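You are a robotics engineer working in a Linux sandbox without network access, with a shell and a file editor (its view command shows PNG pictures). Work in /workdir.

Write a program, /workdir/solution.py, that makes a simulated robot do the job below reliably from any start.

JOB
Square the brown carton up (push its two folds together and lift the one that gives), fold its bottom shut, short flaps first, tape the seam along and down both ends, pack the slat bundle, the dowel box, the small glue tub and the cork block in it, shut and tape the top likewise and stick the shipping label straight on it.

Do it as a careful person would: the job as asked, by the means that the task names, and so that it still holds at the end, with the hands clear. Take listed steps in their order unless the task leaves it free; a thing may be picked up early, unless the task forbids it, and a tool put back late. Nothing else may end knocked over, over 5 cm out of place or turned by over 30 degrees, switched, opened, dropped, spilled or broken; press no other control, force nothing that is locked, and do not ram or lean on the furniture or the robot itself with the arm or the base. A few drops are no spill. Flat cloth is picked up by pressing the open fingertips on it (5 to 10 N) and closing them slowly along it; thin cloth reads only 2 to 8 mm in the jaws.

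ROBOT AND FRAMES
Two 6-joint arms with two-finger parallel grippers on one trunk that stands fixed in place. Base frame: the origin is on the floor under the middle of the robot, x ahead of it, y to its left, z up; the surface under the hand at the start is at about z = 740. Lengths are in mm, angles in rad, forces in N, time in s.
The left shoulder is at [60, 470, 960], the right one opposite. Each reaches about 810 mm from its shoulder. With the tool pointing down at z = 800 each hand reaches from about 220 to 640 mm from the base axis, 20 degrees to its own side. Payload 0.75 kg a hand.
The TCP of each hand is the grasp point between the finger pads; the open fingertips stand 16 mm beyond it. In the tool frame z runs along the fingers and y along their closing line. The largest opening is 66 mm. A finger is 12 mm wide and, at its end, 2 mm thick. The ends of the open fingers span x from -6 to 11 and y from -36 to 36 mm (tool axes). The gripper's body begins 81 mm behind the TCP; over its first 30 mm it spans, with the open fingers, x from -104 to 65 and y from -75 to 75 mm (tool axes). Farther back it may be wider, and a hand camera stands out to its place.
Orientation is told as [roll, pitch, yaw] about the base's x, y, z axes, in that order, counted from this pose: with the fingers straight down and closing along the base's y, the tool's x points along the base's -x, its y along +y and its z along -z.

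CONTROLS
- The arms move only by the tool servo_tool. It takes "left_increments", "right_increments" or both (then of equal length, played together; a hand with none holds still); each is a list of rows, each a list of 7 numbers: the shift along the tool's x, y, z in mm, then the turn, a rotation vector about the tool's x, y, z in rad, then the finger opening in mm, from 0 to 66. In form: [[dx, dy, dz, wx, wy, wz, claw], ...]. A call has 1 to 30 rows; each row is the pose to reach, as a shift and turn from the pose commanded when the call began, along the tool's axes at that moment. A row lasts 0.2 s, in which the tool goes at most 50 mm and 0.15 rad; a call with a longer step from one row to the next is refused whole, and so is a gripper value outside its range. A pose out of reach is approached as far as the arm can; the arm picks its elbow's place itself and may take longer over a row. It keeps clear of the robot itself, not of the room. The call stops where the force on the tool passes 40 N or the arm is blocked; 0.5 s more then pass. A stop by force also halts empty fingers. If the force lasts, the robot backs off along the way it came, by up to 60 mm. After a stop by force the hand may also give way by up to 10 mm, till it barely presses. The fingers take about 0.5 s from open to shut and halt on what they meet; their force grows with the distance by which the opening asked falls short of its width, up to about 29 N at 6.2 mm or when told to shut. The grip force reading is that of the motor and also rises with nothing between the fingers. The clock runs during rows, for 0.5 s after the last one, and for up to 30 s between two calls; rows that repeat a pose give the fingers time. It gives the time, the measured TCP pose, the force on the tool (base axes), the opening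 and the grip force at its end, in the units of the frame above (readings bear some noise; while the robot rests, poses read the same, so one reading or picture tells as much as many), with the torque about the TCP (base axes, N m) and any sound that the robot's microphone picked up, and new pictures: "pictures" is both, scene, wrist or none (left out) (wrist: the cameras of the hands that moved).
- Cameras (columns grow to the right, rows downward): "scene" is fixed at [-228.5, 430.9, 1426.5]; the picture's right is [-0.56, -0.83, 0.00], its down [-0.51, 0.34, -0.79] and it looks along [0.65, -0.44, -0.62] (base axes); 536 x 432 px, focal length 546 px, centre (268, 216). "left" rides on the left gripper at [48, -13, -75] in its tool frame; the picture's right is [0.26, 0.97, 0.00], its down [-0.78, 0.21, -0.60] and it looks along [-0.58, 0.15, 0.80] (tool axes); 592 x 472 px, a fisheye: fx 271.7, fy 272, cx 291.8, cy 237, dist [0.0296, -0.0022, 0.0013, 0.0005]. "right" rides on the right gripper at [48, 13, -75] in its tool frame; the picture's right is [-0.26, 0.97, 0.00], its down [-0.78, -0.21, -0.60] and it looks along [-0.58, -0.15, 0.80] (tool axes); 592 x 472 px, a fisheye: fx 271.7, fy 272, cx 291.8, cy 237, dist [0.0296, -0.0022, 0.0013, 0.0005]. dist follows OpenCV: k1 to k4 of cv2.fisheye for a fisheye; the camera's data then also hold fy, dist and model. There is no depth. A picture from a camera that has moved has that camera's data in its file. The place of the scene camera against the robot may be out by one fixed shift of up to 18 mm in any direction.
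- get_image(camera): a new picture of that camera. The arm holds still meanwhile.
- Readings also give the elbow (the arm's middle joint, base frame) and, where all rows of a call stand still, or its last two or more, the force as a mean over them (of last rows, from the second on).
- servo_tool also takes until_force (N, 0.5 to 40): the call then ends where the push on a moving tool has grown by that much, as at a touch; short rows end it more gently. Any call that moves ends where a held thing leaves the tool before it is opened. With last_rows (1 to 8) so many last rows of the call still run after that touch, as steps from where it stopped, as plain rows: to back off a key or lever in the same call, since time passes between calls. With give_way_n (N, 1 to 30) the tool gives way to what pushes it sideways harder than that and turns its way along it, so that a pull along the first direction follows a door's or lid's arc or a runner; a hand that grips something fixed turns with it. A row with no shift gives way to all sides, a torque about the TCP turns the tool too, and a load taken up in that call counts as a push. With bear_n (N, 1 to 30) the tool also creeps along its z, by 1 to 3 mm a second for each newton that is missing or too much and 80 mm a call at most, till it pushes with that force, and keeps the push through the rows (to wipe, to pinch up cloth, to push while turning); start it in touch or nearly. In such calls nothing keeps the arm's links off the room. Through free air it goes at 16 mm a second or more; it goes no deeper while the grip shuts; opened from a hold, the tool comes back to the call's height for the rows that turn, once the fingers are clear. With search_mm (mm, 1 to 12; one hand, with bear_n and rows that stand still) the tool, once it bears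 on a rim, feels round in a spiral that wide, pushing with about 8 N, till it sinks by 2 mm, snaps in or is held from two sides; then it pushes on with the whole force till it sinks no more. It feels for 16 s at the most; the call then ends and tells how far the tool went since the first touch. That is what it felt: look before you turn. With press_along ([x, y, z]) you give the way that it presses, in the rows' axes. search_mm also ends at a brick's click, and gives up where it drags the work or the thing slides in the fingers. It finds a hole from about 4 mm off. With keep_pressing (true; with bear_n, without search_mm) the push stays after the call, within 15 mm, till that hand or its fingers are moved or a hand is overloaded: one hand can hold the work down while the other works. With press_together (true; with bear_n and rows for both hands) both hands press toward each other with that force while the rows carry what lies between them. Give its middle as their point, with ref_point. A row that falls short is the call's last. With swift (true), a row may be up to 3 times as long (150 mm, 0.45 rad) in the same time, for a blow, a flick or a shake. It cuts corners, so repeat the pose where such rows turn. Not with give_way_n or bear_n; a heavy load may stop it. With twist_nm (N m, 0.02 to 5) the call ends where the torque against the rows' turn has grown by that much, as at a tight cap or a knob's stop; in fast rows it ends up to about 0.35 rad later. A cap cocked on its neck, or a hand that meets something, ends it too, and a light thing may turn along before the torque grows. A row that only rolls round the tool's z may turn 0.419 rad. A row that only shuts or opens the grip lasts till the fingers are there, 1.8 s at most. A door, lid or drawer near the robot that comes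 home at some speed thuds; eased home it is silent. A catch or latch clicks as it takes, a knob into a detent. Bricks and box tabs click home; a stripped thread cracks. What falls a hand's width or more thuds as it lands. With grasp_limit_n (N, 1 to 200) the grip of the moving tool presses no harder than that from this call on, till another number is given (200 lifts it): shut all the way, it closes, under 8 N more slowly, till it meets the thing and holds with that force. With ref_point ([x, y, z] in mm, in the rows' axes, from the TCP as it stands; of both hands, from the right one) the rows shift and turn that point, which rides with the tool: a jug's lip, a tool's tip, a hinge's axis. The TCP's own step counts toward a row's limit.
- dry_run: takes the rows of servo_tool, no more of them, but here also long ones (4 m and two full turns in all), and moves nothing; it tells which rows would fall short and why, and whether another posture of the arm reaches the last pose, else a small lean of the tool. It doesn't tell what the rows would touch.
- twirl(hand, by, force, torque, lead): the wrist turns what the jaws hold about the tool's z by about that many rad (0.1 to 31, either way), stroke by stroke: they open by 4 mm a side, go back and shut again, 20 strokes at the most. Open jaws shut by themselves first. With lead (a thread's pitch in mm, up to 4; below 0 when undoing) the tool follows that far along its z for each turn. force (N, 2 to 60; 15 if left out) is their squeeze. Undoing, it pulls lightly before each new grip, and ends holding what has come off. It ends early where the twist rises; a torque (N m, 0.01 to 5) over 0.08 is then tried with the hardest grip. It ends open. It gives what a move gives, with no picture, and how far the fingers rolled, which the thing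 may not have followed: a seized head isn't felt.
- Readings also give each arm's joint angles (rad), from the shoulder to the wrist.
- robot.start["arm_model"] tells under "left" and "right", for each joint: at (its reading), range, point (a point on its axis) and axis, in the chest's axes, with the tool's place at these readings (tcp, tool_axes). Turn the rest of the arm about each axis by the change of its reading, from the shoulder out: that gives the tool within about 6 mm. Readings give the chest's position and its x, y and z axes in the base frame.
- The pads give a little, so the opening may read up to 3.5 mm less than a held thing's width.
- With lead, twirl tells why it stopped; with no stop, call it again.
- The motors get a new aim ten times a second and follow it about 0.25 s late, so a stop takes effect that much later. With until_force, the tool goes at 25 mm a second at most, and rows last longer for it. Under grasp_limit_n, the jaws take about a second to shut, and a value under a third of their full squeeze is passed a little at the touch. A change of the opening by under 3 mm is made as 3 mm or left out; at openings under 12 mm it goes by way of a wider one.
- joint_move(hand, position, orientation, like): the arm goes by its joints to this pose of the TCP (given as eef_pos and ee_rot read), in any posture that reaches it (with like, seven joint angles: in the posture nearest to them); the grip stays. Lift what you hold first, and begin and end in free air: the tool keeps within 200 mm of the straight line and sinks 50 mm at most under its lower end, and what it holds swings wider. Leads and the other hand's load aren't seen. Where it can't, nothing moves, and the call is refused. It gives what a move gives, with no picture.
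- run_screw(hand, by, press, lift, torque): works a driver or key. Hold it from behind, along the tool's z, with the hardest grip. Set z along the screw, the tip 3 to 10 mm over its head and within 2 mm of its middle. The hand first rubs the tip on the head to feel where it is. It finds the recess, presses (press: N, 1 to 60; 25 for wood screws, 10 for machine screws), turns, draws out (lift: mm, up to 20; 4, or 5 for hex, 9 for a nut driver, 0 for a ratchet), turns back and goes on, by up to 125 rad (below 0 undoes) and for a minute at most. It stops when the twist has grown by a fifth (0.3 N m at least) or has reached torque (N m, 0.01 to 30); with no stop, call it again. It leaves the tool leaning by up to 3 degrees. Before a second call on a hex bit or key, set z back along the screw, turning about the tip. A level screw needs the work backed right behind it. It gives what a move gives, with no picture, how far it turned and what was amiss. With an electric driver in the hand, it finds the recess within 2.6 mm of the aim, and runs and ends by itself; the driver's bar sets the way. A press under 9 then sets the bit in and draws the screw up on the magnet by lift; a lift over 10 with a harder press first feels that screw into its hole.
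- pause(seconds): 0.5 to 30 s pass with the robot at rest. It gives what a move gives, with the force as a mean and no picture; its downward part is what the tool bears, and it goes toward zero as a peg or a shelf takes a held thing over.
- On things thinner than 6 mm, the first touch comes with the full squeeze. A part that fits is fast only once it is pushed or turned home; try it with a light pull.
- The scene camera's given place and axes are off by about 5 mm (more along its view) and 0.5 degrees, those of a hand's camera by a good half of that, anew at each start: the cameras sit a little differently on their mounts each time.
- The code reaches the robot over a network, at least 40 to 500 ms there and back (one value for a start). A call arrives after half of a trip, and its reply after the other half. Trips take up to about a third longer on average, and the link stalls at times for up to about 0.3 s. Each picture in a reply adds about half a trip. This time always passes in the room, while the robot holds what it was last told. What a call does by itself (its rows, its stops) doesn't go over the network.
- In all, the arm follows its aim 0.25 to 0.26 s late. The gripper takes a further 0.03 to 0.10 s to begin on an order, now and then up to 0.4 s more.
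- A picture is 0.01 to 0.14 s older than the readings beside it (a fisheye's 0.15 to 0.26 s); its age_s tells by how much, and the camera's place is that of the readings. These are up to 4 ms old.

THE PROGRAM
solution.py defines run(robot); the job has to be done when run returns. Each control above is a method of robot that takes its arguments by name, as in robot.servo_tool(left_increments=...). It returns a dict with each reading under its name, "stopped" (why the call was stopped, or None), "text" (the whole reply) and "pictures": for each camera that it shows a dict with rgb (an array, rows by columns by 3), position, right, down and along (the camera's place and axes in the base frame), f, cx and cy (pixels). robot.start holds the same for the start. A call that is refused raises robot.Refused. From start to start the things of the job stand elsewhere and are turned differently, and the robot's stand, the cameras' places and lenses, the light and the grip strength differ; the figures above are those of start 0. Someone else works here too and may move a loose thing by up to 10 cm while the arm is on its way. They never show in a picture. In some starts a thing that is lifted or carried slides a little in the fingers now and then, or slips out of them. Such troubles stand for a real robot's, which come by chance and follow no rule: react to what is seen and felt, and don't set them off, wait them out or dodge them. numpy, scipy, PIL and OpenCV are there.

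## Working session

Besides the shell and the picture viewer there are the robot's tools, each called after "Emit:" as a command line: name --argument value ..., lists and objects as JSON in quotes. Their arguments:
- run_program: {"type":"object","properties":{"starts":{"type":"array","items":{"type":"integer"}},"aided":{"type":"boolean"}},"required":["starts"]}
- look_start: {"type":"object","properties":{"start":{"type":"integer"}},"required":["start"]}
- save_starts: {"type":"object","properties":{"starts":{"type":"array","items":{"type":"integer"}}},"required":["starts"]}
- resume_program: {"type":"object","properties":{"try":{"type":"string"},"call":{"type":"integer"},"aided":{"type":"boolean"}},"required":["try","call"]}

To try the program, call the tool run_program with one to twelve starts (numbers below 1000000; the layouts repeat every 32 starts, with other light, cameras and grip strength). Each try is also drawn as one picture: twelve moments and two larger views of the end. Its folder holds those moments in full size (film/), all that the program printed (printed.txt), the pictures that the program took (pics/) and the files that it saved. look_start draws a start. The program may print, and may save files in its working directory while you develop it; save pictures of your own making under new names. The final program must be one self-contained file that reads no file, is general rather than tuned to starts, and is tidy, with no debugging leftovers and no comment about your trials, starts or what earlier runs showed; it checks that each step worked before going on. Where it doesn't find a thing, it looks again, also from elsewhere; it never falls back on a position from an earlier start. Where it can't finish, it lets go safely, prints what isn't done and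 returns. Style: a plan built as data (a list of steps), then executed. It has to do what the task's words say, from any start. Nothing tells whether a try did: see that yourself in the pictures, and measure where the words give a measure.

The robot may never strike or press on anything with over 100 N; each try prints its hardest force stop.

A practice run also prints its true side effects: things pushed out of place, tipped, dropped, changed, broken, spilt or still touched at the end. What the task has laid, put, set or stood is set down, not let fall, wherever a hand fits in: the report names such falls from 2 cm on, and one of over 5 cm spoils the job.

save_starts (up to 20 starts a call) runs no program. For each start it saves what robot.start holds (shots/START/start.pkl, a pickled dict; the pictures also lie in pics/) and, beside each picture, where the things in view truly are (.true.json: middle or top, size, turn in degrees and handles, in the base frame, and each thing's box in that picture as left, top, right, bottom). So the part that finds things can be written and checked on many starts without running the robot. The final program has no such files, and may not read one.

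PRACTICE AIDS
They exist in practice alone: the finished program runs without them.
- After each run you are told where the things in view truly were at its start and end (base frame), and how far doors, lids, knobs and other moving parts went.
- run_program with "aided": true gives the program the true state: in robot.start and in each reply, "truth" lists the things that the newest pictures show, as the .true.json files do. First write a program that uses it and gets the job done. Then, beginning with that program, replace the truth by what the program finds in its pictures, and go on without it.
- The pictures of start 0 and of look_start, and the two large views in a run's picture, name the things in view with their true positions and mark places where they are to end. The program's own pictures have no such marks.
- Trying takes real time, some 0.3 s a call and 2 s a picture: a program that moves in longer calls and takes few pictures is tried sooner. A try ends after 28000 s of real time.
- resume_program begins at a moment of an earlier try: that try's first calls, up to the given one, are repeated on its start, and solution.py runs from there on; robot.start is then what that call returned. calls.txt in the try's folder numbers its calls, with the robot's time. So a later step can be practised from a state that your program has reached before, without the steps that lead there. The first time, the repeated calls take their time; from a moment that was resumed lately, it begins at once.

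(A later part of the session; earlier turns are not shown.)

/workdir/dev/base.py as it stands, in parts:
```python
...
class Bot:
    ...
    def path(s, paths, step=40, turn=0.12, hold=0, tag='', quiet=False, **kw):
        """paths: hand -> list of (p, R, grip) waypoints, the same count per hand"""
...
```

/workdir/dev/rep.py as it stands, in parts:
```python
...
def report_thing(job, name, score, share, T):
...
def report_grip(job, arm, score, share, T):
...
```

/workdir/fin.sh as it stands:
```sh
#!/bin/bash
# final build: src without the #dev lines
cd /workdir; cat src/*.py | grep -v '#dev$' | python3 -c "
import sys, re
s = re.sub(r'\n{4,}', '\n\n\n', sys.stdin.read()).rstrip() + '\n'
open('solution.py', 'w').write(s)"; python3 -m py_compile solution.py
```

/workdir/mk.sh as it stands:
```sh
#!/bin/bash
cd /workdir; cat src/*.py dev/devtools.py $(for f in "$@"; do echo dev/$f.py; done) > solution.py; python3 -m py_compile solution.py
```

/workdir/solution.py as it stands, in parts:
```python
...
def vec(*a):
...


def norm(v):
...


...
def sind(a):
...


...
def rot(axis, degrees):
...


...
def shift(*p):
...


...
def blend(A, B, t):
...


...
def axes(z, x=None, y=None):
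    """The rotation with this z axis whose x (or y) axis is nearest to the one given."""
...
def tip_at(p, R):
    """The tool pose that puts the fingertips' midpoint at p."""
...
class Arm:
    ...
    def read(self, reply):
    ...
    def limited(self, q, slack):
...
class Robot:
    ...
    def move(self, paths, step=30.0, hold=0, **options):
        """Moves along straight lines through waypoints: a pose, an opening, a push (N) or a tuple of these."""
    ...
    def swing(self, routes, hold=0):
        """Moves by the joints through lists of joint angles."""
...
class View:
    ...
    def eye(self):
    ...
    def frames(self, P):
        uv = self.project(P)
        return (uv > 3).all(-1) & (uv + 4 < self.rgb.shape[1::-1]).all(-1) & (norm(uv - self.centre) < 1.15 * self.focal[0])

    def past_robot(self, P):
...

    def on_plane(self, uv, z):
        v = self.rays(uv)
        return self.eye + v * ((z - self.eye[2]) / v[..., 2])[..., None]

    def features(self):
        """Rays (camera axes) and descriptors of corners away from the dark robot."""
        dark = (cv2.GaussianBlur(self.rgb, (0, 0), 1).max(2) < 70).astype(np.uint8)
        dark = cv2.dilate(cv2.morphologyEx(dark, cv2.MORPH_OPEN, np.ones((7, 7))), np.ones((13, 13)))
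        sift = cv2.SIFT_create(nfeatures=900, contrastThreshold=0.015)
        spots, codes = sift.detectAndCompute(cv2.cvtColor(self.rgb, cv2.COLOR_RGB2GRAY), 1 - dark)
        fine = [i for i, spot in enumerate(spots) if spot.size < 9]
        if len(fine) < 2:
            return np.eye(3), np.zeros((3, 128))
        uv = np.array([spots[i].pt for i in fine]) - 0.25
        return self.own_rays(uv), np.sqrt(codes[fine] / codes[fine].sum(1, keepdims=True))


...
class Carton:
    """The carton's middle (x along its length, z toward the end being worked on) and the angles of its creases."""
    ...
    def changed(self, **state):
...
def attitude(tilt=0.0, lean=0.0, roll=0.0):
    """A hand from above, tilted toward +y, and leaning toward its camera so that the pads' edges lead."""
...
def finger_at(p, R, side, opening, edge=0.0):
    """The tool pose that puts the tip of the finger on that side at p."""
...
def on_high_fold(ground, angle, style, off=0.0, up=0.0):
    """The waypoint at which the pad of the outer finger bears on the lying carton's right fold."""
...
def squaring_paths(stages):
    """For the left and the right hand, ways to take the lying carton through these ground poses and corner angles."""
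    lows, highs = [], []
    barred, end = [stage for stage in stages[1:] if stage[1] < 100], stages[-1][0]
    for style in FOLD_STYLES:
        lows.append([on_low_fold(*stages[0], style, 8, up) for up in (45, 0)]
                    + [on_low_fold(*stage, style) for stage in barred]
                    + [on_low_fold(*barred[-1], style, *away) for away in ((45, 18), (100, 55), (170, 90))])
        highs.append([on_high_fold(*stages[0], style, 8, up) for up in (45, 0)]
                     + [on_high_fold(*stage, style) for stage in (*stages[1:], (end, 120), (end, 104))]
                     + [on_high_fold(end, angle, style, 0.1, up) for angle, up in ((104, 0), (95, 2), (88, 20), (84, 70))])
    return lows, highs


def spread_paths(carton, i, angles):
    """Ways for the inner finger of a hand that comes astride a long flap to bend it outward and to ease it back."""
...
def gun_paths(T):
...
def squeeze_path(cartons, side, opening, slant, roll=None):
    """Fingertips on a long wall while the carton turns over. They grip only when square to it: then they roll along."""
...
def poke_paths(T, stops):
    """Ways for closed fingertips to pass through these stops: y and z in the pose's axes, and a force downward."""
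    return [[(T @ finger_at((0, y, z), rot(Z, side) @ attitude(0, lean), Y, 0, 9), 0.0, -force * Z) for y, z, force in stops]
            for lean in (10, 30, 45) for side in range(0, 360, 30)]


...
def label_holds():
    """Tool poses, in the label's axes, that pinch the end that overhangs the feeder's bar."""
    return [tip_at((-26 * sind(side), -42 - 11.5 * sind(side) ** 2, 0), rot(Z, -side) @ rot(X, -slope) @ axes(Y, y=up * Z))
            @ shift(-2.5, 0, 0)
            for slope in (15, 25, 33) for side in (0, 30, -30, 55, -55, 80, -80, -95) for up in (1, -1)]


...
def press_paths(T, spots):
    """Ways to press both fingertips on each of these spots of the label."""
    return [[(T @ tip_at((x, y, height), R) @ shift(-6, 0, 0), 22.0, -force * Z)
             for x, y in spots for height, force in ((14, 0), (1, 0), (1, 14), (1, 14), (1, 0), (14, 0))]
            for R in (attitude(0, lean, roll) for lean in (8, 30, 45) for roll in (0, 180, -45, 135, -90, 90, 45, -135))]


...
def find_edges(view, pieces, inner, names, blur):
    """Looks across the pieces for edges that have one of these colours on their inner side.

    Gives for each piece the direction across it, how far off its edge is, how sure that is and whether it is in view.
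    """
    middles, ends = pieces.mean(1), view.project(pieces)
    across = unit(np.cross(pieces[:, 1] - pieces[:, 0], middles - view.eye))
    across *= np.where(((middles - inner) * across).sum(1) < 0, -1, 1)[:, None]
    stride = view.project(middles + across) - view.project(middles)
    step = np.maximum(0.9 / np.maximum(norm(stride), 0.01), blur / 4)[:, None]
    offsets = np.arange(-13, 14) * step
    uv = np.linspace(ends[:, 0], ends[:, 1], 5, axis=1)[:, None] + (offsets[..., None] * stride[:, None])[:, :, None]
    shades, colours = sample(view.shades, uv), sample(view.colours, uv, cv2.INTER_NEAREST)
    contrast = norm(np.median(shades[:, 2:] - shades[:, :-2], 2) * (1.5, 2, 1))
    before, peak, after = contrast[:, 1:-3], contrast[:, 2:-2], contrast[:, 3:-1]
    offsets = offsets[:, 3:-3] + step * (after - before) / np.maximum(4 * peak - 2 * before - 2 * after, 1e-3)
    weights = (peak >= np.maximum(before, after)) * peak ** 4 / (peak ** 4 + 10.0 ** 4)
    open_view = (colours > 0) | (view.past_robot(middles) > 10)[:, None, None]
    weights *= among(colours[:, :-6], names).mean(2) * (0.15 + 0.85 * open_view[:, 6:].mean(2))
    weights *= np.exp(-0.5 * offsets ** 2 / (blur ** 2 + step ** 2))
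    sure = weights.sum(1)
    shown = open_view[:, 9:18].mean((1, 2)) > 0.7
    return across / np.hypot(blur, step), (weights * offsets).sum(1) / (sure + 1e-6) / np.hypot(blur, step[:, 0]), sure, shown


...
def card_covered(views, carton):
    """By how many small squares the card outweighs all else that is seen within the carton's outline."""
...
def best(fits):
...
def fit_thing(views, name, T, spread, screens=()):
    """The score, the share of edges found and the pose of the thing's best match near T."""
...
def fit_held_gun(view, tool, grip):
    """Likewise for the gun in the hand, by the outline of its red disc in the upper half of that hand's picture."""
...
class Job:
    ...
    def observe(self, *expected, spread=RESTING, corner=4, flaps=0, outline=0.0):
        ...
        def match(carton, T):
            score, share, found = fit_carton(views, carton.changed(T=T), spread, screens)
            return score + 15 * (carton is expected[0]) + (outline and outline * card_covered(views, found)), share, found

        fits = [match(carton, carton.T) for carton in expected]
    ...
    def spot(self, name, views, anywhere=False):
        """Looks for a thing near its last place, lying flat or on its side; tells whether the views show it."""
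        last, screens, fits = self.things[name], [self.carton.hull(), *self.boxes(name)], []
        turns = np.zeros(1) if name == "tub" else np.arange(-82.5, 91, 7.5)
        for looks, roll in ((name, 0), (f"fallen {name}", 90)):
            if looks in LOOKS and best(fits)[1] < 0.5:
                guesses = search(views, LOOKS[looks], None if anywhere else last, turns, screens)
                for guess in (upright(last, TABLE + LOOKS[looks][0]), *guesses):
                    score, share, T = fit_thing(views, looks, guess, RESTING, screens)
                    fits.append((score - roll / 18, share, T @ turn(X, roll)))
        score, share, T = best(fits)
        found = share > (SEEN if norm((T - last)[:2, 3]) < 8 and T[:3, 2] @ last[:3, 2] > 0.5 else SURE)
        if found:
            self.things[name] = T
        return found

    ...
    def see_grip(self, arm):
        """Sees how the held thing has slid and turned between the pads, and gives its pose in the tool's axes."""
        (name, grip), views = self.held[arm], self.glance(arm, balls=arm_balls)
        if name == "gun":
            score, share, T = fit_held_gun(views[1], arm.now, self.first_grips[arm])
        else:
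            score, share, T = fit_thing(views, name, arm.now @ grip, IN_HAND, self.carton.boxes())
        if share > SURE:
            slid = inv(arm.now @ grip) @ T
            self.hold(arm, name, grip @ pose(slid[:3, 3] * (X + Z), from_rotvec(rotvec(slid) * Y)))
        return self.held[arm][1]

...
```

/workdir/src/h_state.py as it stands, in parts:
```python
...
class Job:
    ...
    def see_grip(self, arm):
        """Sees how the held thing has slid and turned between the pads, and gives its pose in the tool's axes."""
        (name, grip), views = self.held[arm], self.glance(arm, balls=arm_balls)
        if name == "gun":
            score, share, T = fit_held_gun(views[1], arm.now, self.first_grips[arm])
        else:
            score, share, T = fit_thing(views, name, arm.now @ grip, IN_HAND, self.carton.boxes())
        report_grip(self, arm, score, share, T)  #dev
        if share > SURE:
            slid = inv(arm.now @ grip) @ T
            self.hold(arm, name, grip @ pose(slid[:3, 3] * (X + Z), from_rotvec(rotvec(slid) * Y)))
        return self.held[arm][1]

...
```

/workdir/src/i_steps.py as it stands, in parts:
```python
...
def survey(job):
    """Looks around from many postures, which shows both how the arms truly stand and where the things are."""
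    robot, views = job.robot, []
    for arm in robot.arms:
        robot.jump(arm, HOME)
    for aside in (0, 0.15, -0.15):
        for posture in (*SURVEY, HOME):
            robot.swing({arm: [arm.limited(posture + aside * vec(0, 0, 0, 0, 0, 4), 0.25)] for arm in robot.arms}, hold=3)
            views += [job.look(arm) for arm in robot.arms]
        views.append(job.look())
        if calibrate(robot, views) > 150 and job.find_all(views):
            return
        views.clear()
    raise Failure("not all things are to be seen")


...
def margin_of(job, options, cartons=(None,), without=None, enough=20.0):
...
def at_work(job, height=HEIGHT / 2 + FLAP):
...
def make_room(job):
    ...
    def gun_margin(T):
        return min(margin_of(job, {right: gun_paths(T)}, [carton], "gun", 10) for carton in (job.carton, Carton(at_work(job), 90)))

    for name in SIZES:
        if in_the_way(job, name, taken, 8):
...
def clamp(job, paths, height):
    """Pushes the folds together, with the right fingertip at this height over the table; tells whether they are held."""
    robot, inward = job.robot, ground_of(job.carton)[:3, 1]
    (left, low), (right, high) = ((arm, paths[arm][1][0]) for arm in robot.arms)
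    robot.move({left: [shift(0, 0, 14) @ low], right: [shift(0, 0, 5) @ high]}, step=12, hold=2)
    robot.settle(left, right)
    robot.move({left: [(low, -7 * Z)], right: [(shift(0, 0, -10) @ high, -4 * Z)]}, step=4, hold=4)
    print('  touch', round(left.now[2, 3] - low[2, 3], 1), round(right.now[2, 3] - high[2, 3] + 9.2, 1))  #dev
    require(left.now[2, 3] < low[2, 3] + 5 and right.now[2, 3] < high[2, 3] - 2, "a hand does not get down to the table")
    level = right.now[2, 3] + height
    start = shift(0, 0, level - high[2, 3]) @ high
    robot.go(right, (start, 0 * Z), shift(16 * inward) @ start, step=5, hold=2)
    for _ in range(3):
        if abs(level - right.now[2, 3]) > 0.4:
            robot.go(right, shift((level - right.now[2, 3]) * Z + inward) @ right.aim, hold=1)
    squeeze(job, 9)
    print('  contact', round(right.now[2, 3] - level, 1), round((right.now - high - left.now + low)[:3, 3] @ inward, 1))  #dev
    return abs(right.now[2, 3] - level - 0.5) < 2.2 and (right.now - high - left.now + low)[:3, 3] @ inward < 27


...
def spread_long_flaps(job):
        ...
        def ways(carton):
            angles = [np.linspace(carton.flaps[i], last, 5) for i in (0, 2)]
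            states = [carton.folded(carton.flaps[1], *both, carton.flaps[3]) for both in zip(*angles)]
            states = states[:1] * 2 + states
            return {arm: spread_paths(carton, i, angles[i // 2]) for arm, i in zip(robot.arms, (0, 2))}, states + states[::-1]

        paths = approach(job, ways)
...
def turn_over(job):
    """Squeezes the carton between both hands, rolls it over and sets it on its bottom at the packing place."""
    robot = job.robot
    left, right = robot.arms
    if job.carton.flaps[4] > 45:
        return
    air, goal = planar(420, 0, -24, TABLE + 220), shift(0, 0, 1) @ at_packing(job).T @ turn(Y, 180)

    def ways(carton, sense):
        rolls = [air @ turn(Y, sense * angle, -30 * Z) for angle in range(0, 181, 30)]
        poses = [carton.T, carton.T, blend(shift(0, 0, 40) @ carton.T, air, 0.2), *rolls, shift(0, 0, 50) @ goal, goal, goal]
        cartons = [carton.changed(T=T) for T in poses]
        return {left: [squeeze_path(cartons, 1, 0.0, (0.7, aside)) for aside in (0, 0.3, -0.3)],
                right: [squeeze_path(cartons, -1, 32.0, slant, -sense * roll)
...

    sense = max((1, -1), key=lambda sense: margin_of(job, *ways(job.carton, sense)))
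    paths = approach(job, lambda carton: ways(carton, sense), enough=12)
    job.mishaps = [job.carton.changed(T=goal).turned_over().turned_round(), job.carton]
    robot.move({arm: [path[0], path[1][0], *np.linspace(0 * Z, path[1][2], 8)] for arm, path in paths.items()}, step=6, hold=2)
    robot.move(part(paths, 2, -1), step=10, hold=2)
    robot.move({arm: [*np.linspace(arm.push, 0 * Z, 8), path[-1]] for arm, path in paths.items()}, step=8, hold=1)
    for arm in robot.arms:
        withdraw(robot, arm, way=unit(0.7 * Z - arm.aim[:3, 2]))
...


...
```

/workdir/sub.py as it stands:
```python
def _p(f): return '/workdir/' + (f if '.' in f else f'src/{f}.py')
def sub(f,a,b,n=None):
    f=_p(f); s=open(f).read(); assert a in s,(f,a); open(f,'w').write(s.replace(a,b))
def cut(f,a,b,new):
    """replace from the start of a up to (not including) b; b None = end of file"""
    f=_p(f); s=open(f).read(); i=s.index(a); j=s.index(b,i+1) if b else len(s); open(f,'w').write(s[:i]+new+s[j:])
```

```bash
cd /workdir && cat > /tmp/e.py <<'E'
from sub import *
sub('c_view', '''        return (uv > 3).all(-1) & (uv + 4 < self.rgb.shape[1::-1]).all(-1) & (norm(uv - self.centre) < 1.15 * self.focal[0])
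''', '''        inside = (uv > 3).all(-1) & (uv + 4 < self.rgb.shape[1::-1]).all(-1)
        return inside & (norm(uv - self.centre) < 1.15 * self.focal[0])
''')
cut('c_view', '    def on_plane', '    def features', '')
sub('f_moves', '''                     + [on_high_fold(end, angle, style, 0.1, up) for angle, up in ((104, 0), (95, 2), (88, 20), (84, 70))])''',
 '''                     + [on_high_fold(end, angle, style, 0.1, up)
                        for angle, up in ((104, 0), (95, 2), (88, 20), (84, 70))])''')
sub('f_moves', '''    return [[(T @ finger_at((0, y, z), rot(Z, side) @ attitude(0, lean), Y, 0, 9), 0.0, -force * Z) for y, z, force in stops]
            for lean in (10, 30, 45) for side in range(0, 360, 30)]''', '''    return [[(T @ finger_at((0, y, z), R, Y, 0, 9), 0.0, -force * Z) for y, z, force in stops]
            for R in (rot(Z, side) @ attitude(0, lean) for lean in (10, 30, 45) for side in range(0, 360, 30))]''')
sub('f_moves', '''    return [tip_at((-26 * sind(side), -42 - 11.5 * sind(side) ** 2, 0), rot(Z, -side) @ rot(X, -slope) @ axes(Y, y=up * Z))
            @ shift(-2.5, 0, 0)
''', '''    return [tip_at((-26 * sind(side), -42 - 11.5 * sind(side) ** 2, 0),
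                   rot(Z, -side) @ rot(X, -slope) @ axes(Y, y=up * Z)) @ shift(-2.5, 0, 0)
''')
sub('f_moves', '''    return [[(T @ tip_at((x, y, height), R) @ shift(-6, 0, 0), 22.0, -force * Z)
''', '''    attitudes = [attitude(0, lean, roll) for lean in (8, 30, 45) for roll in (0, 180, -45, 135, -90, 90, 45, -135)]
    return [[(T @ tip_at((x, y, height), R) @ shift(-6, 0, 0), 22.0, -force * Z)
''')
sub('f_moves', '''            for R in (attitude(0, lean, roll) for lean in (8, 30, 45) for roll in (0, 180, -45, 135, -90, 90, 45, -135))]''', '''            for R in attitudes]''')
sub('g_sight', '''    return across / np.hypot(blur, step), (weights * offsets).sum(1) / (sure + 1e-6) / np.hypot(blur, step[:, 0]), sure, shown
''', '''    scale = np.hypot(blur, step)
    return across / scale, (weights * offsets).sum(1) / (sure + 1e-6) / scale[:, 0], sure, shown
''')
sub('h_state', '''            return score + 15 * (carton is expected[0]) + (outline and outline * card_covered(views, found)), share, found
''', '''            bonus = 15 * (carton is expected[0]) + (outline and outline * card_covered(views, found))
            return score + bonus, share, found
''')
sub('h_state', '''            score, share, T = fit_held_gun(''', '''            _, share, T = fit_held_gun(''')
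sub('h_state', '''            score, share, T = fit_thing(views, name, arm.now @ grip''', '''            _, share, T = fit_thing(views, name, arm.now @ grip''')
sub('h_state', 'report_grip(self, arm, score, share, T)', 'report_grip(self, arm, _, share, T)')
sub('h_state', '''        score, share, T = best(fits)
        report_thing(self, name, score, share, T)''', '''        _, share, T = best(fits)
        report_thing(self, name, _, share, T)''')
sub('i_steps', '''            robot.swing({arm: [arm.limited(posture + aside * vec(0, 0, 0, 0, 0, 4), 0.25)] for arm in robot.arms}, hold=3)
''', '''            robot.swing({arm: [arm.limited(posture + roll * np.eye(6)[5], 0.25)] for arm in robot.arms}, hold=3)
''')
sub('i_steps', "    for aside in (0, 0.15, -0.15):\n", "    for roll in (0, 0.6, -0.6):\n")
sub('i_steps', '''        return min(margin_of(job, {right: gun_paths(T)}, [carton], "gun", 10) for carton in (job.carton, Carton(at_work(job), 90)))
''', '''        return min(margin_of(job, {right: gun_paths(T)}, [carton], "gun", 10)
                   for carton in (job.carton, Carton(at_work(job), 90)))
''')
sub('i_steps', 'Pushes the folds together, with the right fingertip at this height over the table; tells whether they are held.', 'Pushes the folds together, the right fingertip at this height over the table; tells whether they are held.')
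sub('i_steps', '"a hand does not get down to the table"', '"a hand does not reach the table"')
sub('i_steps', '''            return {arm: spread_paths(carton, i, angles[i // 2]) for arm, i in zip(robot.arms, (0, 2))}, states + states[::-1]
''', '''            options = {arm: spread_paths(carton, i, own) for arm, i, own in zip(robot.arms, (0, 2), angles)}
            return options, states + states[::-1]
''')
cut('i_steps', '''        poses = [carton.T, carton.T, blend(shift(0, 0, 40)''', '''    sense = max((1, -1)''', '''        lifted = blend(shift(0, 0, 40) @ carton.T, air, 0.2)
        poses = [carton.T, carton.T, lifted, *rolls, shift(0, 0, 50) @ goal, goal, goal]
        cartons = [carton.changed(T=T) for T in poses]
        styles = itertools.product(((0.08, 0.04), (0.12, 0), (0.09, 0.1)), (90, 105, 120, 75, -90))
        return {left: [squeeze_path(cartons, 1, 0.0, (0.7, aside)) for aside in (0, 0.3, -0.3)],
                right: [squeeze_path(cartons, -1, 32.0, slant, -sense * roll) for slant, roll in styles]}, cartons

''')
sub('i_steps', '''    robot.move({arm: [path[0], path[1][0], *np.linspace(0 * Z, path[1][2], 8)] for arm, path in paths.items()}, step=6, hold=2)
''', '''    robot.move({arm: [path[0], path[1][0], *np.linspace(0 * Z, path[1][2], 8)] for arm, path in paths.items()},
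               step=6, hold=2)
''')
sub('i_steps', "    above, *stroke = enter", "    above, *stroke = enter") if 'above, *stroke' in open('/workdir/src/i_steps.py').read() else None
E
./py /tmp/e.py; grep -l on_plane *.py dev/*.py; ./fin.sh; awk 'length>120 {print FNR": "length}' solution.py; grep -n -E "print|import|open\(|os\.|truth|TRUTH" solution.py; ./mk.sh rep y1; ./dc.sh 'range(0,32,2)' | cut -c1-120
```

```text
solution.py
dev/kin.py
5:import contextlib
6:import itertools
7:import re
8:from functools import partial
10:import cv2
11:import numpy as np
12:from scipy.optimize import least_squares
1848:def break_open(job, paths):
1889:        if not flat or break_open(job, paths):
2429:        print(f"Trying to {title}: {failure}.")
2439:            print("Not done:", "; ".join(title for title, _ in PLAN[n:]))
0 |1: slide |4: 0 0 |11:
2 |1: spot slat 8.0 spot gun 10.0 |4: 0 0 |11:
4 |1: spot slat 8.0 |4: 0 0 |7: drag cork 18.2 |11:
6 |1: spot slat 8.0 spot gun 2.1 |4: 0 0 |11:
8 |4: 0 0 |11:
10 |1: spot gun 6.1 slide |4: 0 0 |11:
12 |4: drag slat 6.0 0 0 |11:
14 |1: spot gun 1.5 |4: 0 0 |7: drag cork 18.2 |11:
16 |1: spot dowel 8.0 spot gun 10.0 |4: 0 0 |11:
18 |1: spot slat 7.0 spot gun 8.3 |4: 0 0 |11:
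20 |1: spot gun 10.0 |4: 0 0 |11:
22 |1: spot tub 8.0 spot gun 0.8 |4: 0 0 |11:
24 |1: spot gun 10.0 |4: drag slat 16.2 0 0 |11:
26 |1: spot cork 8.0 |4: 0 0 |11:
28 |4: 0 0 |11:
30 |1: spot gun 10.0 |4: 0 0 |6: spot tub 8.0 |11:
```

```bash
cd /workdir && ./py -c "
from sub import *
sub('j_main','except Failure as failure:','except (Failure, ValueError, cv2.error) as failure:')" && ./fin.sh && cp -r src bak/src_101 && cp solution.py bak/final_101.py; sed -n '1,3p;300,312p' runs/100_start187/calls.txt | cut -c1-200; ls runs/100_start187/pics | sed -n '200,206p'; cat runs/100_start187/pics/$(ls runs/100_start187/pics | grep json | sed -n 120p) | head -c 700; du -sh runs; df -h /workdir | tail -1
```

```text
1 1.1 s joint_move
2 3.4 s joint_move
3 7.0 s servo_tool
300 612.2 s servo_tool
301 617.0 s servo_tool
302 618.6 s servo_tool
303 623.1 s servo_tool
304 624.2 s servo_tool
305 631.2 s servo_tool
306 632.5 s servo_tool
307 636.3 s servo_tool
308 637.3 s servo_tool
309 637.4 s get_image
310 637.6 s get_image
311 637.9 s get_image
312 642.1 s servo_tool
237_right.png
238_scene.json
238_scene.png
239_right.json
239_right.png
250_scene.json
250_scene.png
{"position": [62.2, 19.5, 1012.6], "right": [-0.3147, 0.4093, -0.8564], "down": [-0.5112, 0.6872, 0.5163], "along": [0.7998, 0.6002, -0.007], "f": 271.7, "cx": 291.8, "cy": 237.0, "fy": 272.0, "dist": [0.0296, -0.0022, 0.0013, 0.0005], "model": "fisheye", "age_s": 0.197}37G	runs
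/dev/vda        252G   39G   43G  48% /
```

Emit:
run_program --starts '[1020,1021,1023,1024,1029,1030,1031,1032,1033,1034,1043,1049]'

```text
start 1020: the program ran to its end; ended at 1033 s after 477 calls; force stops 0; side effects: none; picture: runs/101_start1020/film.png
truly, at the start (base frame, mm): brown carton middle [443.0, 93.0, 742.0], turned -112.0 degrees; slat bundle middle [471.0, 339.0, 755.0], turned -102.0 degrees; brown carton inside top [407.0, 108.0, 818.0], turned -112.0 degrees; dowel box middle [669.0, 334.0, 757.0], turned 46.0 degrees; small glue tub middle [588.0, 217.0, 757.0], turned -137.0 degrees; cork block middle [319.0, 467.0, 754.0], turned 74.0 degrees; shipping label middle [532.0, -424.0, 815.0], turned -98.0 degrees; brown carton left bottom flap middle [382.0, 156.0, 748.0], turned to 0.0 degrees (shut 90.0, open 0.0); brown carton front bottom flap middle [366.0, 125.0, 742.0], turned to 0.0 degrees (shut 90.0, open 0.0); brown carton back bottom flap middle [309.0, -14.0, 751.0], turned to 0.0 degrees (shut 90.0, open 0.0); brown carton left wall middle [457.0, 126.0, 748.0], turned to 2.0 degrees (shut 90.0, open 0.0); brown carton back wall middle [387.0, -45.0, 751.0], turned to 178.0 degrees (shut 90.0, open 0.0); brown carton back top flap middle [464.0, -77.0, 751.0], turned to 0.0 degrees (shut 90.0, open 0.0); brown carton left top flap middle [531.0, 96.0, 748.0], turned to 0.0 degrees (shut 90.0, open 0.0); brown carton front top flap middle [521.0, 62.0, 742.0], turned to 0.0 degrees (shut 90.0, open 0.0)
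truly, at the end (base frame, mm): brown carton middle [297.0, -112.0, 861.0], turned -41.0 degrees; slat bundle middle [471.0, 339.0, 755.0], turned -102.0 degrees; brown carton inside top [348.0, -54.0, 901.0], turned -41.0 degrees; dowel box middle [669.0, 334.0, 757.0], turned 46.0 degrees; small glue tub middle [588.0, 217.0, 757.0], turned -137.0 degrees; cork block middle [319.0, 467.0, 754.0], turned 74.0 degrees; shipping label middle [532.0, -424.0, 815.0], turned -98.0 degrees; brown carton right bottom flap middle [405.0, -103.0, 903.0], turned to 89.9 degrees (shut 90.0, open 0.0); brown carton right wall middle [434.0, -129.0, 861.0], turned to 88.4 degrees (shut 90.0, open 0.0); brown carton left bottom flap middle [293.0, -7.0, 903.0], turned to 89.9 degrees (shut 90.0, open 0.0); brown carton front bottom flap middle [322.0, -83.0, 907.0], turned to 90.2 degrees (shut 90.0, open 0.0); brown carton back bottom flap middle [376.0, -28.0, 907.0], turned to 90.2 degrees (shut 90.0, open 0.0); brown carton left wall middle [265.0, 18.0, 861.0], turned to 88.4 degrees (shut 90.0, open 0.0); brown carton back wall middle [402.0, 1.0, 861.0], turned to 91.6 degrees (shut 90.0, open 0.0); brown carton right top flap middle [433.0, -129.0, 782.0], turned to -0.0 degrees (shut 90.0, open 0.0); red tape gun middle [540.0, -249.0, 769.0], turned 6.0 degrees
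truly, parts that move: brown carton left bottom flap turns from 90 (shut) to 0 (open) degrees: 0 at the start, 0 to 93.8 on the way, 89.9 at the end; brown carton front bottom flap turns from 90 (shut) to 0 (open) degrees: 0 at the start, -1.5 to 90.3 on the way, 90.2 at the end; brown carton back bottom flap turns from 90 (shut) to 0 (open) degrees: 0 at the start, -6.9 to 90.3 on the way, 90.2 at the end; brown carton left wall turns from 90 (shut) to 0 (open) degrees: 2 at the start, 2 to 135 on the way, 88.4 at the end; brown carton back wall turns from 90 (shut) to 0 (open) degrees: 178 at the start, 45 to 178 on the way, 91.6 at the end; brown carton back top flap turns from 90 (shut) to 0 (open) degrees: 0 at the start, -3.8 to 2.9 on the way, 0.3 at the end; brown carton left top flap turns from 90 (shut) to 0 (open) degrees: 0 at the start, 0 to 0 on the way, -0 at the end; brown carton front top flap turns from 90 (shut) to 0 (open) degrees: 0 at the start, -0.1 to 6.9 on the way, -0 at the end
Trying to shut and tape the bottom: the hands cannot get there.
Trying to shut and tape the bottom: the hands cannot get there.
Trying to shut and tape the bottom: the right hand cannot reach [ 126.  134. 1010.].
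Trying to shut and tape the bottom: the hands cannot get there.
Not done: shut and tape the bottom; turn the carton over; pack the slat bundle; pack the dowel box; pack the glue tub; pack the cork block; shut and tape the top; stick the label on; press the label on; tidy up

start 1021: the program ran to its end; ended at 1629 s after 692 calls; force stops 0; side effects: none; picture: runs/101_start1021/film.png
truly, at the start (base frame, mm): brown carton middle [434.0, 49.0, 742.0], turned -85.0 degrees; slat bundle middle [601.0, 235.0, 755.0], turned -178.0 degrees; brown carton inside top [395.0, 46.0, 818.0], turned -85.0 degrees; dowel box middle [449.0, 251.0, 757.0], turned -52.0 degrees; small glue tub middle [623.0, 342.0, 757.0], turned -123.0 degrees; cork block middle [516.0, 387.0, 754.0], turned -1.0 degrees; shipping label middle [520.0, -482.0, 815.0], turned -56.0 degrees; brown carton back bottom flap middle [363.0, -107.0, 751.0], turned to 0.0 degrees (shut 90.0, open 0.0); brown carton front bottom flap middle [351.0, 43.0, 742.0], turned to 0.0 degrees (shut 90.0, open 0.0); brown carton back wall middle [447.0, -100.0, 751.0], turned to 178.0 degrees (shut 90.0, open 0.0); brown carton left bottom flap middle [352.0, 78.0, 748.0], turned to 0.0 degrees (shut 90.0, open 0.0); brown carton left wall middle [432.0, 84.0, 748.0], turned to 2.0 degrees (shut 90.0, open 0.0); brown carton left top flap middle [511.0, 91.0, 748.0], turned to 0.0 degrees (shut 90.0, open 0.0); brown carton back top flap middle [530.0, -93.0, 751.0], turned to 0.0 degrees (shut 90.0, open 0.0); brown carton front top flap middle [518.0, 56.0, 742.0], turned to 0.0 degrees (shut 90.0, open 0.0)
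truly, at the end (base frame, mm): brown carton middle [381.0, -138.0, 787.0], turned 144.0 degrees; shipping label middle [402.0, -100.0, 835.0], turned -126.0 degrees; label feeder middle [541.0, -468.0, 777.0], turned -56.0 degrees; red tape gun middle [566.0, -279.0, 769.0], turned 3.0 degrees; brown carton front top flap middle [403.0, -107.0, 833.0], turned to 90.1 degrees (shut 90.0, open 0.0); brown carton left top flap middle [482.0, -118.0, 829.0], turned to 89.8 degrees (shut 90.0, open 0.0); brown carton left wall middle [514.0, -139.0, 787.0], turned to 87.5 degrees (shut 90.0, open 0.0); brown carton back top flap middle [442.0, -41.0, 833.0], turned to 90.1 degrees (shut 90.0, open 0.0); brown carton right top flap middle [363.0, -30.0, 829.0], turned to 89.8 degrees (shut 90.0, open 0.0)
truly, parts that move: brown carton back bottom flap turns from 90 (shut) to 0 (open) degrees: 0 at the start, -7.3 to 90.3 on the way, 90 at the end; brown carton front bottom flap turns from 90 (shut) to 0 (open) degrees: 0 at the start, -1.5 to 90.3 on the way, 90 at the end; brown carton back wall turns from 90 (shut) to 0 (open) degrees: 178 at the start, 45 to 178 on the way, 92.5 at the end; brown carton left bottom flap turns from 90 (shut) to 0 (open) degrees: 0 at the start, 0 to 94.3 on the way, 89.7 at the end; brown carton left wall turns from 90 (shut) to 0 (open) degrees: 2 at the start, 2 to 135 on the way, 87.5 at the end; brown carton left top flap turns from 90 (shut) to 0 (open) degrees: 0 at the start, 0 to 97.6 on the way, 89.8 at the end; brown carton back top flap turns from 90 (shut) to 0 (open) degrees: 0 at the start, -4 to 90.3 on the way, 90.1 at the end; brown carton front top flap turns from 90 (shut) to 0 (open) degrees: 0 at the start, -0.2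 to 90.3 on the way, 90.1 at the end

start 1023: the program ran to its end; ended at 1617 s after 795 calls; force stops 0; side effects: none; picture: runs/101_start1023/film.png
truly, at the start (base frame, mm): brown carton middle [410.0, 58.0, 742.0], turned -70.0 degrees; slat bundle middle [527.0, 299.0, 755.0], turned 130.0 degrees; brown carton inside top [373.0, 44.0, 818.0], turned -70.0 degrees; dowel box middle [385.0, 332.0, 757.0], turned 178.0 degrees; small glue tub middle [536.0, 433.0, 757.0], turned -152.0 degrees; cork block middle [678.0, 329.0, 754.0], turned 135.0 degrees; shipping label middle [649.0, -482.0, 815.0], turned -67.0 degrees; brown carton front bottom flap middle [331.0, 29.0, 742.0], turned to 0.0 degrees (shut 90.0, open 0.0); brown carton left bottom flap middle [323.0, 63.0, 748.0], turned to 0.0 degrees (shut 90.0, open 0.0); brown carton back bottom flap middle [382.0, -112.0, 751.0], turned to 0.0 degrees (shut 90.0, open 0.0); brown carton left wall middle [398.0, 91.0, 748.0], turned to 2.0 degrees (shut 90.0, open 0.0); brown carton back wall middle [461.0, -83.0, 751.0], turned to 178.0 degrees (shut 90.0, open 0.0); brown carton left top flap middle [473.0, 118.0, 748.0], turned to 0.0 degrees (shut 90.0, open 0.0); brown carton front top flap middle [489.0, 86.0, 742.0], turned to 0.0 degrees (shut 90.0, open 0.0); brown carton back top flap middle [540.0, -54.0, 751.0], turned to 0.0 degrees (shut 90.0, open 0.0); red tape gun middle [492.0, -278.0, 769.0], turned 6.0 degrees
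truly, at the end (base frame, mm): brown carton middle [361.0, -124.0, 787.0], turned 145.0 degrees; shipping label middle [384.0, -91.0, 835.0], turned 55.0 degrees; red tape gun middle [494.0, -278.0, 769.0], turned 7.0 degrees; brown carton front top flap middle [383.0, -93.0, 833.0], turned to 90.1 degrees (shut 90.0, open 0.0); brown carton left top flap middle [462.0, -103.0, 829.0], turned to 89.8 degrees (shut 90.0, open 0.0); brown carton left wall middle [494.0, -124.0, 787.0], turned to 87.6 degrees (shut 90.0, open 0.0); label feeder middle [673.0, -471.0, 777.0], turned -67.0 degrees; brown carton back top flap middle [422.0, -27.0, 833.0], turned to 90.1 degrees (shut 90.0, open 0.0); brown carton right top flap middle [343.0, -16.0, 829.0], turned to 89.8 degrees (shut 90.0, open 0.0)
truly, parts that move: brown carton front bottom flap turns from 90 (shut) to 0 (open) degrees: 0 at the start, -1.5 to 90.3 on the way, 90 at the end; brown carton left bottom flap turns from 90 (shut) to 0 (open) degrees: 0 at the start, 0 to 93.5 on the way, 89.7 at the end; brown carton back bottom flap turns from 90 (shut) to 0 (open) degrees: 0 at the start, -7.1 to 90.3 on the way, 90 at the end; brown carton left wall turns from 90 (shut) to 0 (open) degrees: 2 at the start, 2 to 135 on the way, 87.6 at the end; brown carton back wall turns from 90 (shut) to 0 (open) degrees: 178 at the start, 45 to 178 on the way, 92.4 at the end; brown carton left top flap turns from 90 (shut) to 0 (open) degrees: 0 at the start, 0 to 92.4 on the way, 89.8 at the end; brown carton front top flap turns from 90 (shut) to 0 (open) degrees: 0 at the start, -0.4 to 90.3 on the way, 90.1 at the end; brown carton back top flap turns from 90 (shut) to 0 (open) degrees: 0 at the start, -2.8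 to 90.3 on the way, 90.1 at the end

start 1024: the program ran to its end; ended at 1361 s after 689 calls; force stops 0; side effects: none; picture: runs/101_start1024/film.png
truly, at the start (base frame, mm): brown carton middle [425.0, 41.0, 742.0], turned -72.0 degrees; slat bundle middle [485.0, 257.0, 755.0], turned 96.0 degrees; brown carton inside top [388.0, 29.0, 818.0], turned -72.0 degrees; dowel box middle [342.0, 241.0, 757.0], turned 29.0 degrees; small glue tub middle [594.0, 127.0, 757.0], turned -51.0 degrees; cork block middle [408.0, 394.0, 754.0], turned -35.0 degrees; shipping label middle [438.0, -535.0, 815.0], turned -85.0 degrees; brown carton back bottom flap middle [392.0, -127.0, 751.0], turned to 0.0 degrees (shut 90.0, open 0.0); brown carton front bottom flap middle [346.0, 15.0, 742.0], turned to 0.0 degrees (shut 90.0, open 0.0); brown carton left bottom flap middle [339.0, 50.0, 748.0], turned to 0.0 degrees (shut 90.0, open 0.0); brown carton back wall middle [472.0, -101.0, 751.0], turned to 178.0 degrees (shut 90.0, open 0.0); brown carton left wall middle [414.0, 75.0, 748.0], turned to 2.0 degrees (shut 90.0, open 0.0); brown carton back top flap middle [552.0, -75.0, 751.0], turned to 0.0 degrees (shut 90.0, open 0.0); brown carton front top flap middle [505.0, 67.0, 742.0], turned to 0.0 degrees (shut 90.0, open 0.0); brown carton left top flap middle [490.0, 99.0, 748.0], turned to 0.0 degrees (shut 90.0, open 0.0); red tape gun middle [488.0, -379.0, 769.0], turned 2.0 degrees
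truly, at the end (base frame, mm): brown carton middle [354.0, -127.0, 787.0], turned 145.0 degrees; shipping label middle [380.0, -99.0, 835.0], turned 56.0 degrees; label feeder middle [464.0, -533.0, 777.0], turned -85.0 degrees; red tape gun middle [488.0, -385.0, 769.0], turned -10.0 degrees; brown carton front top flap middle [376.0, -96.0, 833.0], turned to 90.2 degrees (shut 90.0, open 0.0); brown carton left top flap middle [455.0, -106.0, 829.0], turned to 89.8 degrees (shut 90.0, open 0.0); brown carton left wall middle [488.0, -127.0, 787.0], turned to 87.5 degrees (shut 90.0, open 0.0); brown carton back top flap middle [416.0, -29.0, 833.0], turned to 90.1 degrees (shut 90.0, open 0.0); brown carton right top flap middle [337.0, -19.0, 829.0], turned to 89.8 degrees (shut 90.0, open 0.0)
truly, parts that move: brown carton back bottom flap turns from 90 (shut) to 0 (open) degrees: 0 at the start, -4.9 to 90.3 on the way, 90 at the end; brown carton front bottom flap turns from 90 (shut) to 0 (open) degrees: 0 at the start, -1.5 to 90.3 on the way, 90 at the end; brown carton left bottom flap turns from 90 (shut) to 0 (open) degrees: 0 at the start, 0 to 97.3 on the way, 89.7 at the end; brown carton back wall turns from 90 (shut) to 0 (open) degrees: 178 at the start, 45 to 178 on the way, 92.5 at the end; brown carton left wall turns from 90 (shut) to 0 (open) degrees: 2 at the start, 2 to 135 on the way, 87.5 at the end; brown carton back top flap turns from 90 (shut) to 0 (open) degrees: 0 at the start, -4.8 to 90.3 on the way, 90.1 at the end; brown carton front top flap turns from 90 (shut) to 0 (open) degrees: 0 at the start, -0.3 to 90.3 on the way, 90.2 at the end; brown carton left top flap turns from 90 (shut) to 0 (open) degrees: 0 at the start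, 0 to 98.4 on the way, 89.8 at the end

start 1029: the program ran to its end; ended at 1614 s after 832 calls; force stops 0; side effects: none; picture: runs/101_start1029/film.png
truly, at the start (base frame, mm): brown carton middle [445.0, 234.0, 742.0], turned -76.0 degrees; slat bundle middle [466.0, 394.0, 755.0], turned 177.0 degrees; brown carton inside top [407.0, 224.0, 818.0], turned -76.0 degrees; dowel box middle [420.0, 503.0, 757.0], turned -86.0 degrees; small glue tub middle [696.0, 239.0, 757.0], turned 92.0 degrees; cork block middle [682.0, 426.0, 754.0], turned 79.0 degrees; shipping label middle [610.0, -351.0, 815.0], turned -93.0 degrees; brown carton back bottom flap middle [399.0, 68.0, 751.0], turned to 0.0 degrees (shut 90.0, open 0.0); brown carton back wall middle [481.0, 88.0, 751.0], turned to 178.0 degrees (shut 90.0, open 0.0); brown carton front bottom flap middle [364.0, 214.0, 742.0], turned to 0.0 degrees (shut 90.0, open 0.0); brown carton left bottom flap middle [359.0, 249.0, 748.0], turned to 0.0 degrees (shut 90.0, open 0.0); brown carton left wall middle [437.0, 268.0, 748.0], turned to 2.0 degrees (shut 90.0, open 0.0); brown carton back top flap middle [562.0, 108.0, 751.0], turned to 0.0 degrees (shut 90.0, open 0.0); brown carton left top flap middle [514.0, 287.0, 748.0], turned to 0.0 degrees (shut 90.0, open 0.0); brown carton front top flap middle [527.0, 254.0, 742.0], turned to 0.0 degrees (shut 90.0, open 0.0)
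truly, at the end (base frame, mm): brown carton middle [439.0, -29.0, 787.0], turned 147.0 degrees; brown carton inside top [481.0, 35.0, 748.0], turned 147.0 degrees; shipping label middle [453.0, 9.0, 835.0], turned 60.0 degrees; label feeder middle [636.0, -352.0, 777.0], turned -93.0 degrees; brown carton right top flap middle [417.0, 78.0, 829.0], turned to 89.7 degrees (shut 90.0, open 0.0); brown carton right wall middle [385.0, 98.0, 787.0], turned to 87.4 degrees (shut 90.0, open 0.0); brown carton back top flap middle [497.0, 71.0, 833.0], turned to 90.0 degrees (shut 90.0, open 0.0); brown carton back wall middle [517.0, 103.0, 787.0], turned to 92.6 degrees (shut 90.0, open 0.0); red tape gun middle [611.0, -197.0, 769.0], turned 5.0 degrees
truly, parts that move: brown carton back bottom flap turns from 90 (shut) to 0 (open) degrees: 0 at the start, -5.4 to 90.3 on the way, 90 at the end; brown carton back wall turns from 90 (shut) to 0 (open) degrees: 178 at the start, 45 to 178 on the way, 92.6 at the end; brown carton front bottom flap turns from 90 (shut) to 0 (open) degrees: 0 at the start, -1.5 to 90.3 on the way, 90 at the end; brown carton left bottom flap turns from 90 (shut) to 0 (open) degrees: 0 at the start, 0 to 96.7 on the way, 89.7 at the end; brown carton left wall turns from 90 (shut) to 0 (open) degrees: 2 at the start, 2 to 135 on the way, 87.4 at the end; brown carton back top flap turns from 90 (shut) to 0 (open) degrees: 0 at the start, -2.9 to 90.3 on the way, 90 at the end; brown carton left top flap turns from 90 (shut) to 0 (open) degrees: 0 at the start, 0 to 96.9 on the way, 89.7 at the end; brown carton front top flap turns from 90 (shut) to 0 (open) degrees: 0 at the start, 0 to 90.3 on the way, 90 at the end

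start 1030: the program ran to its end; ended at 1559 s after 848 calls; force stops 0; side effects: none; picture: runs/101_start1030/film.png
truly, at the start (base frame, mm): brown carton middle [432.0, 159.0, 742.0], turned -96.0 degrees; slat bundle middle [372.0, 365.0, 755.0], turned -10.0 degrees; brown carton inside top [393.0, 163.0, 818.0], turned -96.0 degrees; dowel box middle [328.0, 547.0, 757.0], turned -101.0 degrees; small glue tub middle [505.0, 551.0, 757.0], turned 64.0 degrees; cork block middle [518.0, 361.0, 754.0], turned 89.0 degrees; shipping label middle [482.0, -364.0, 815.0], turned -117.0 degrees; brown carton back bottom flap middle [335.0, 18.0, 751.0], turned to 0.0 degrees (shut 90.0, open 0.0); brown carton back wall middle [418.0, 10.0, 751.0], turned to 178.0 degrees (shut 90.0, open 0.0); brown carton front bottom flap middle [349.0, 167.0, 742.0], turned to 0.0 degrees (shut 90.0, open 0.0); brown carton left bottom flap middle [356.0, 202.0, 748.0], turned to 0.0 degrees (shut 90.0, open 0.0); brown carton back top flap middle [501.0, 2.0, 751.0], turned to 0.0 degrees (shut 90.0, open 0.0); brown carton left wall middle [436.0, 194.0, 748.0], turned to 2.0 degrees (shut 90.0, open 0.0); red tape gun middle [457.0, -186.0, 769.0], turned 8.0 degrees; brown carton front top flap middle [516.0, 151.0, 742.0], turned to 0.0 degrees (shut 90.0, open 0.0); brown carton left top flap middle [515.0, 187.0, 748.0], turned to 0.0 degrees (shut 90.0, open 0.0)
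truly, at the end (base frame, mm): brown carton middle [420.0, -14.0, 787.0], turned 147.0 degrees; brown carton inside top [461.0, 50.0, 748.0], turned 147.0 degrees; shipping label middle [450.0, 15.0, 835.0], turned -124.0 degrees; label feeder middle [505.0, -376.0, 777.0], turned -117.0 degrees; red tape gun middle [462.0, -187.0, 769.0], turned 10.0 degrees; brown carton right top flap middle [398.0, 92.0, 829.0], turned to 89.7 degrees (shut 90.0, open 0.0); brown carton right wall middle [366.0, 112.0, 787.0], turned to 88.6 degrees (shut 90.0, open 0.0); brown carton back top flap middle [479.0, 85.0, 833.0], turned to 90.1 degrees (shut 90.0, open 0.0); brown carton back wall middle [500.0, 117.0, 787.0], turned to 91.4 degrees (shut 90.0, open 0.0)
truly, parts that move: brown carton back bottom flap turns from 90 (shut) to 0 (open) degrees: 0 at the start, -6.6 to 90.3 on the way, 90 at the end; brown carton back wall turns from 90 (shut) to 0 (open) degrees: 178 at the start, 45 to 178 on the way, 91.4 at the end; brown carton front bottom flap turns from 90 (shut) to 0 (open) degrees: 0 at the start, -1.5 to 90.3 on the way, 90 at the end; brown carton left bottom flap turns from 90 (shut) to 0 (open) degrees: 0 at the start, 0 to 94.4 on the way, 89.7 at the end; brown carton back top flap turns from 90 (shut) to 0 (open) degrees: 0 at the start, -3.9 to 90.3 on the way, 90.1 at the end; brown carton left wall turns from 90 (shut) to 0 (open) degrees: 2 at the start, 2 to 135 on the way, 88.6 at the end; brown carton front top flap turns from 90 (shut) to 0 (open) degrees: 0 at the start, -0.8 to 90.3 on the way, 90.1 at the end; brown carton left top flap turns from 90 (shut) to 0 (open) degrees: 0 at the start, 0 to 95.8 on the way, 89.7 at the end

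start 1031: the program ran to its end; ended at 1584 s after 816 calls; force stops 0; side effects: none; picture: runs/101_start1031/film.png
truly, at the start (base frame, mm): brown carton middle [483.0, 125.0, 742.0], turned -90.0 degrees; slat bundle middle [392.0, 342.0, 755.0], turned 162.0 degrees; brown carton inside top [443.0, 125.0, 818.0], turned -90.0 degrees; dowel box middle [538.0, 524.0, 757.0], turned -123.0 degrees; small glue tub middle [534.0, 377.0, 757.0], turned -156.0 degrees; cork block middle [679.0, 153.0, 754.0], turned -161.0 degrees; shipping label middle [543.0, -395.0, 815.0], turned -90.0 degrees; brown carton left bottom flap middle [403.0, 160.0, 748.0], turned to 0.0 degrees (shut 90.0, open 0.0); brown carton left wall middle [483.0, 160.0, 748.0], turned to 2.0 degrees (shut 90.0, open 0.0); brown carton front bottom flap middle [399.0, 125.0, 742.0], turned to 0.0 degrees (shut 90.0, open 0.0); brown carton left top flap middle [563.0, 160.0, 748.0], turned to 0.0 degrees (shut 90.0, open 0.0); brown carton back bottom flap middle [399.0, -25.0, 751.0], turned to 0.0 degrees (shut 90.0, open 0.0); brown carton right bottom flap middle [403.0, -60.0, 744.0], turned to -0.0 degrees (shut 90.0, open 0.0); brown carton front top flap middle [567.0, 125.0, 742.0], turned to 0.0 degrees (shut 90.0, open 0.0); brown carton back wall middle [483.0, -25.0, 751.0], turned to 178.0 degrees (shut 90.0, open 0.0); brown carton right wall middle [483.0, -60.0, 744.0], turned to 2.0 degrees (shut 90.0, open 0.0)
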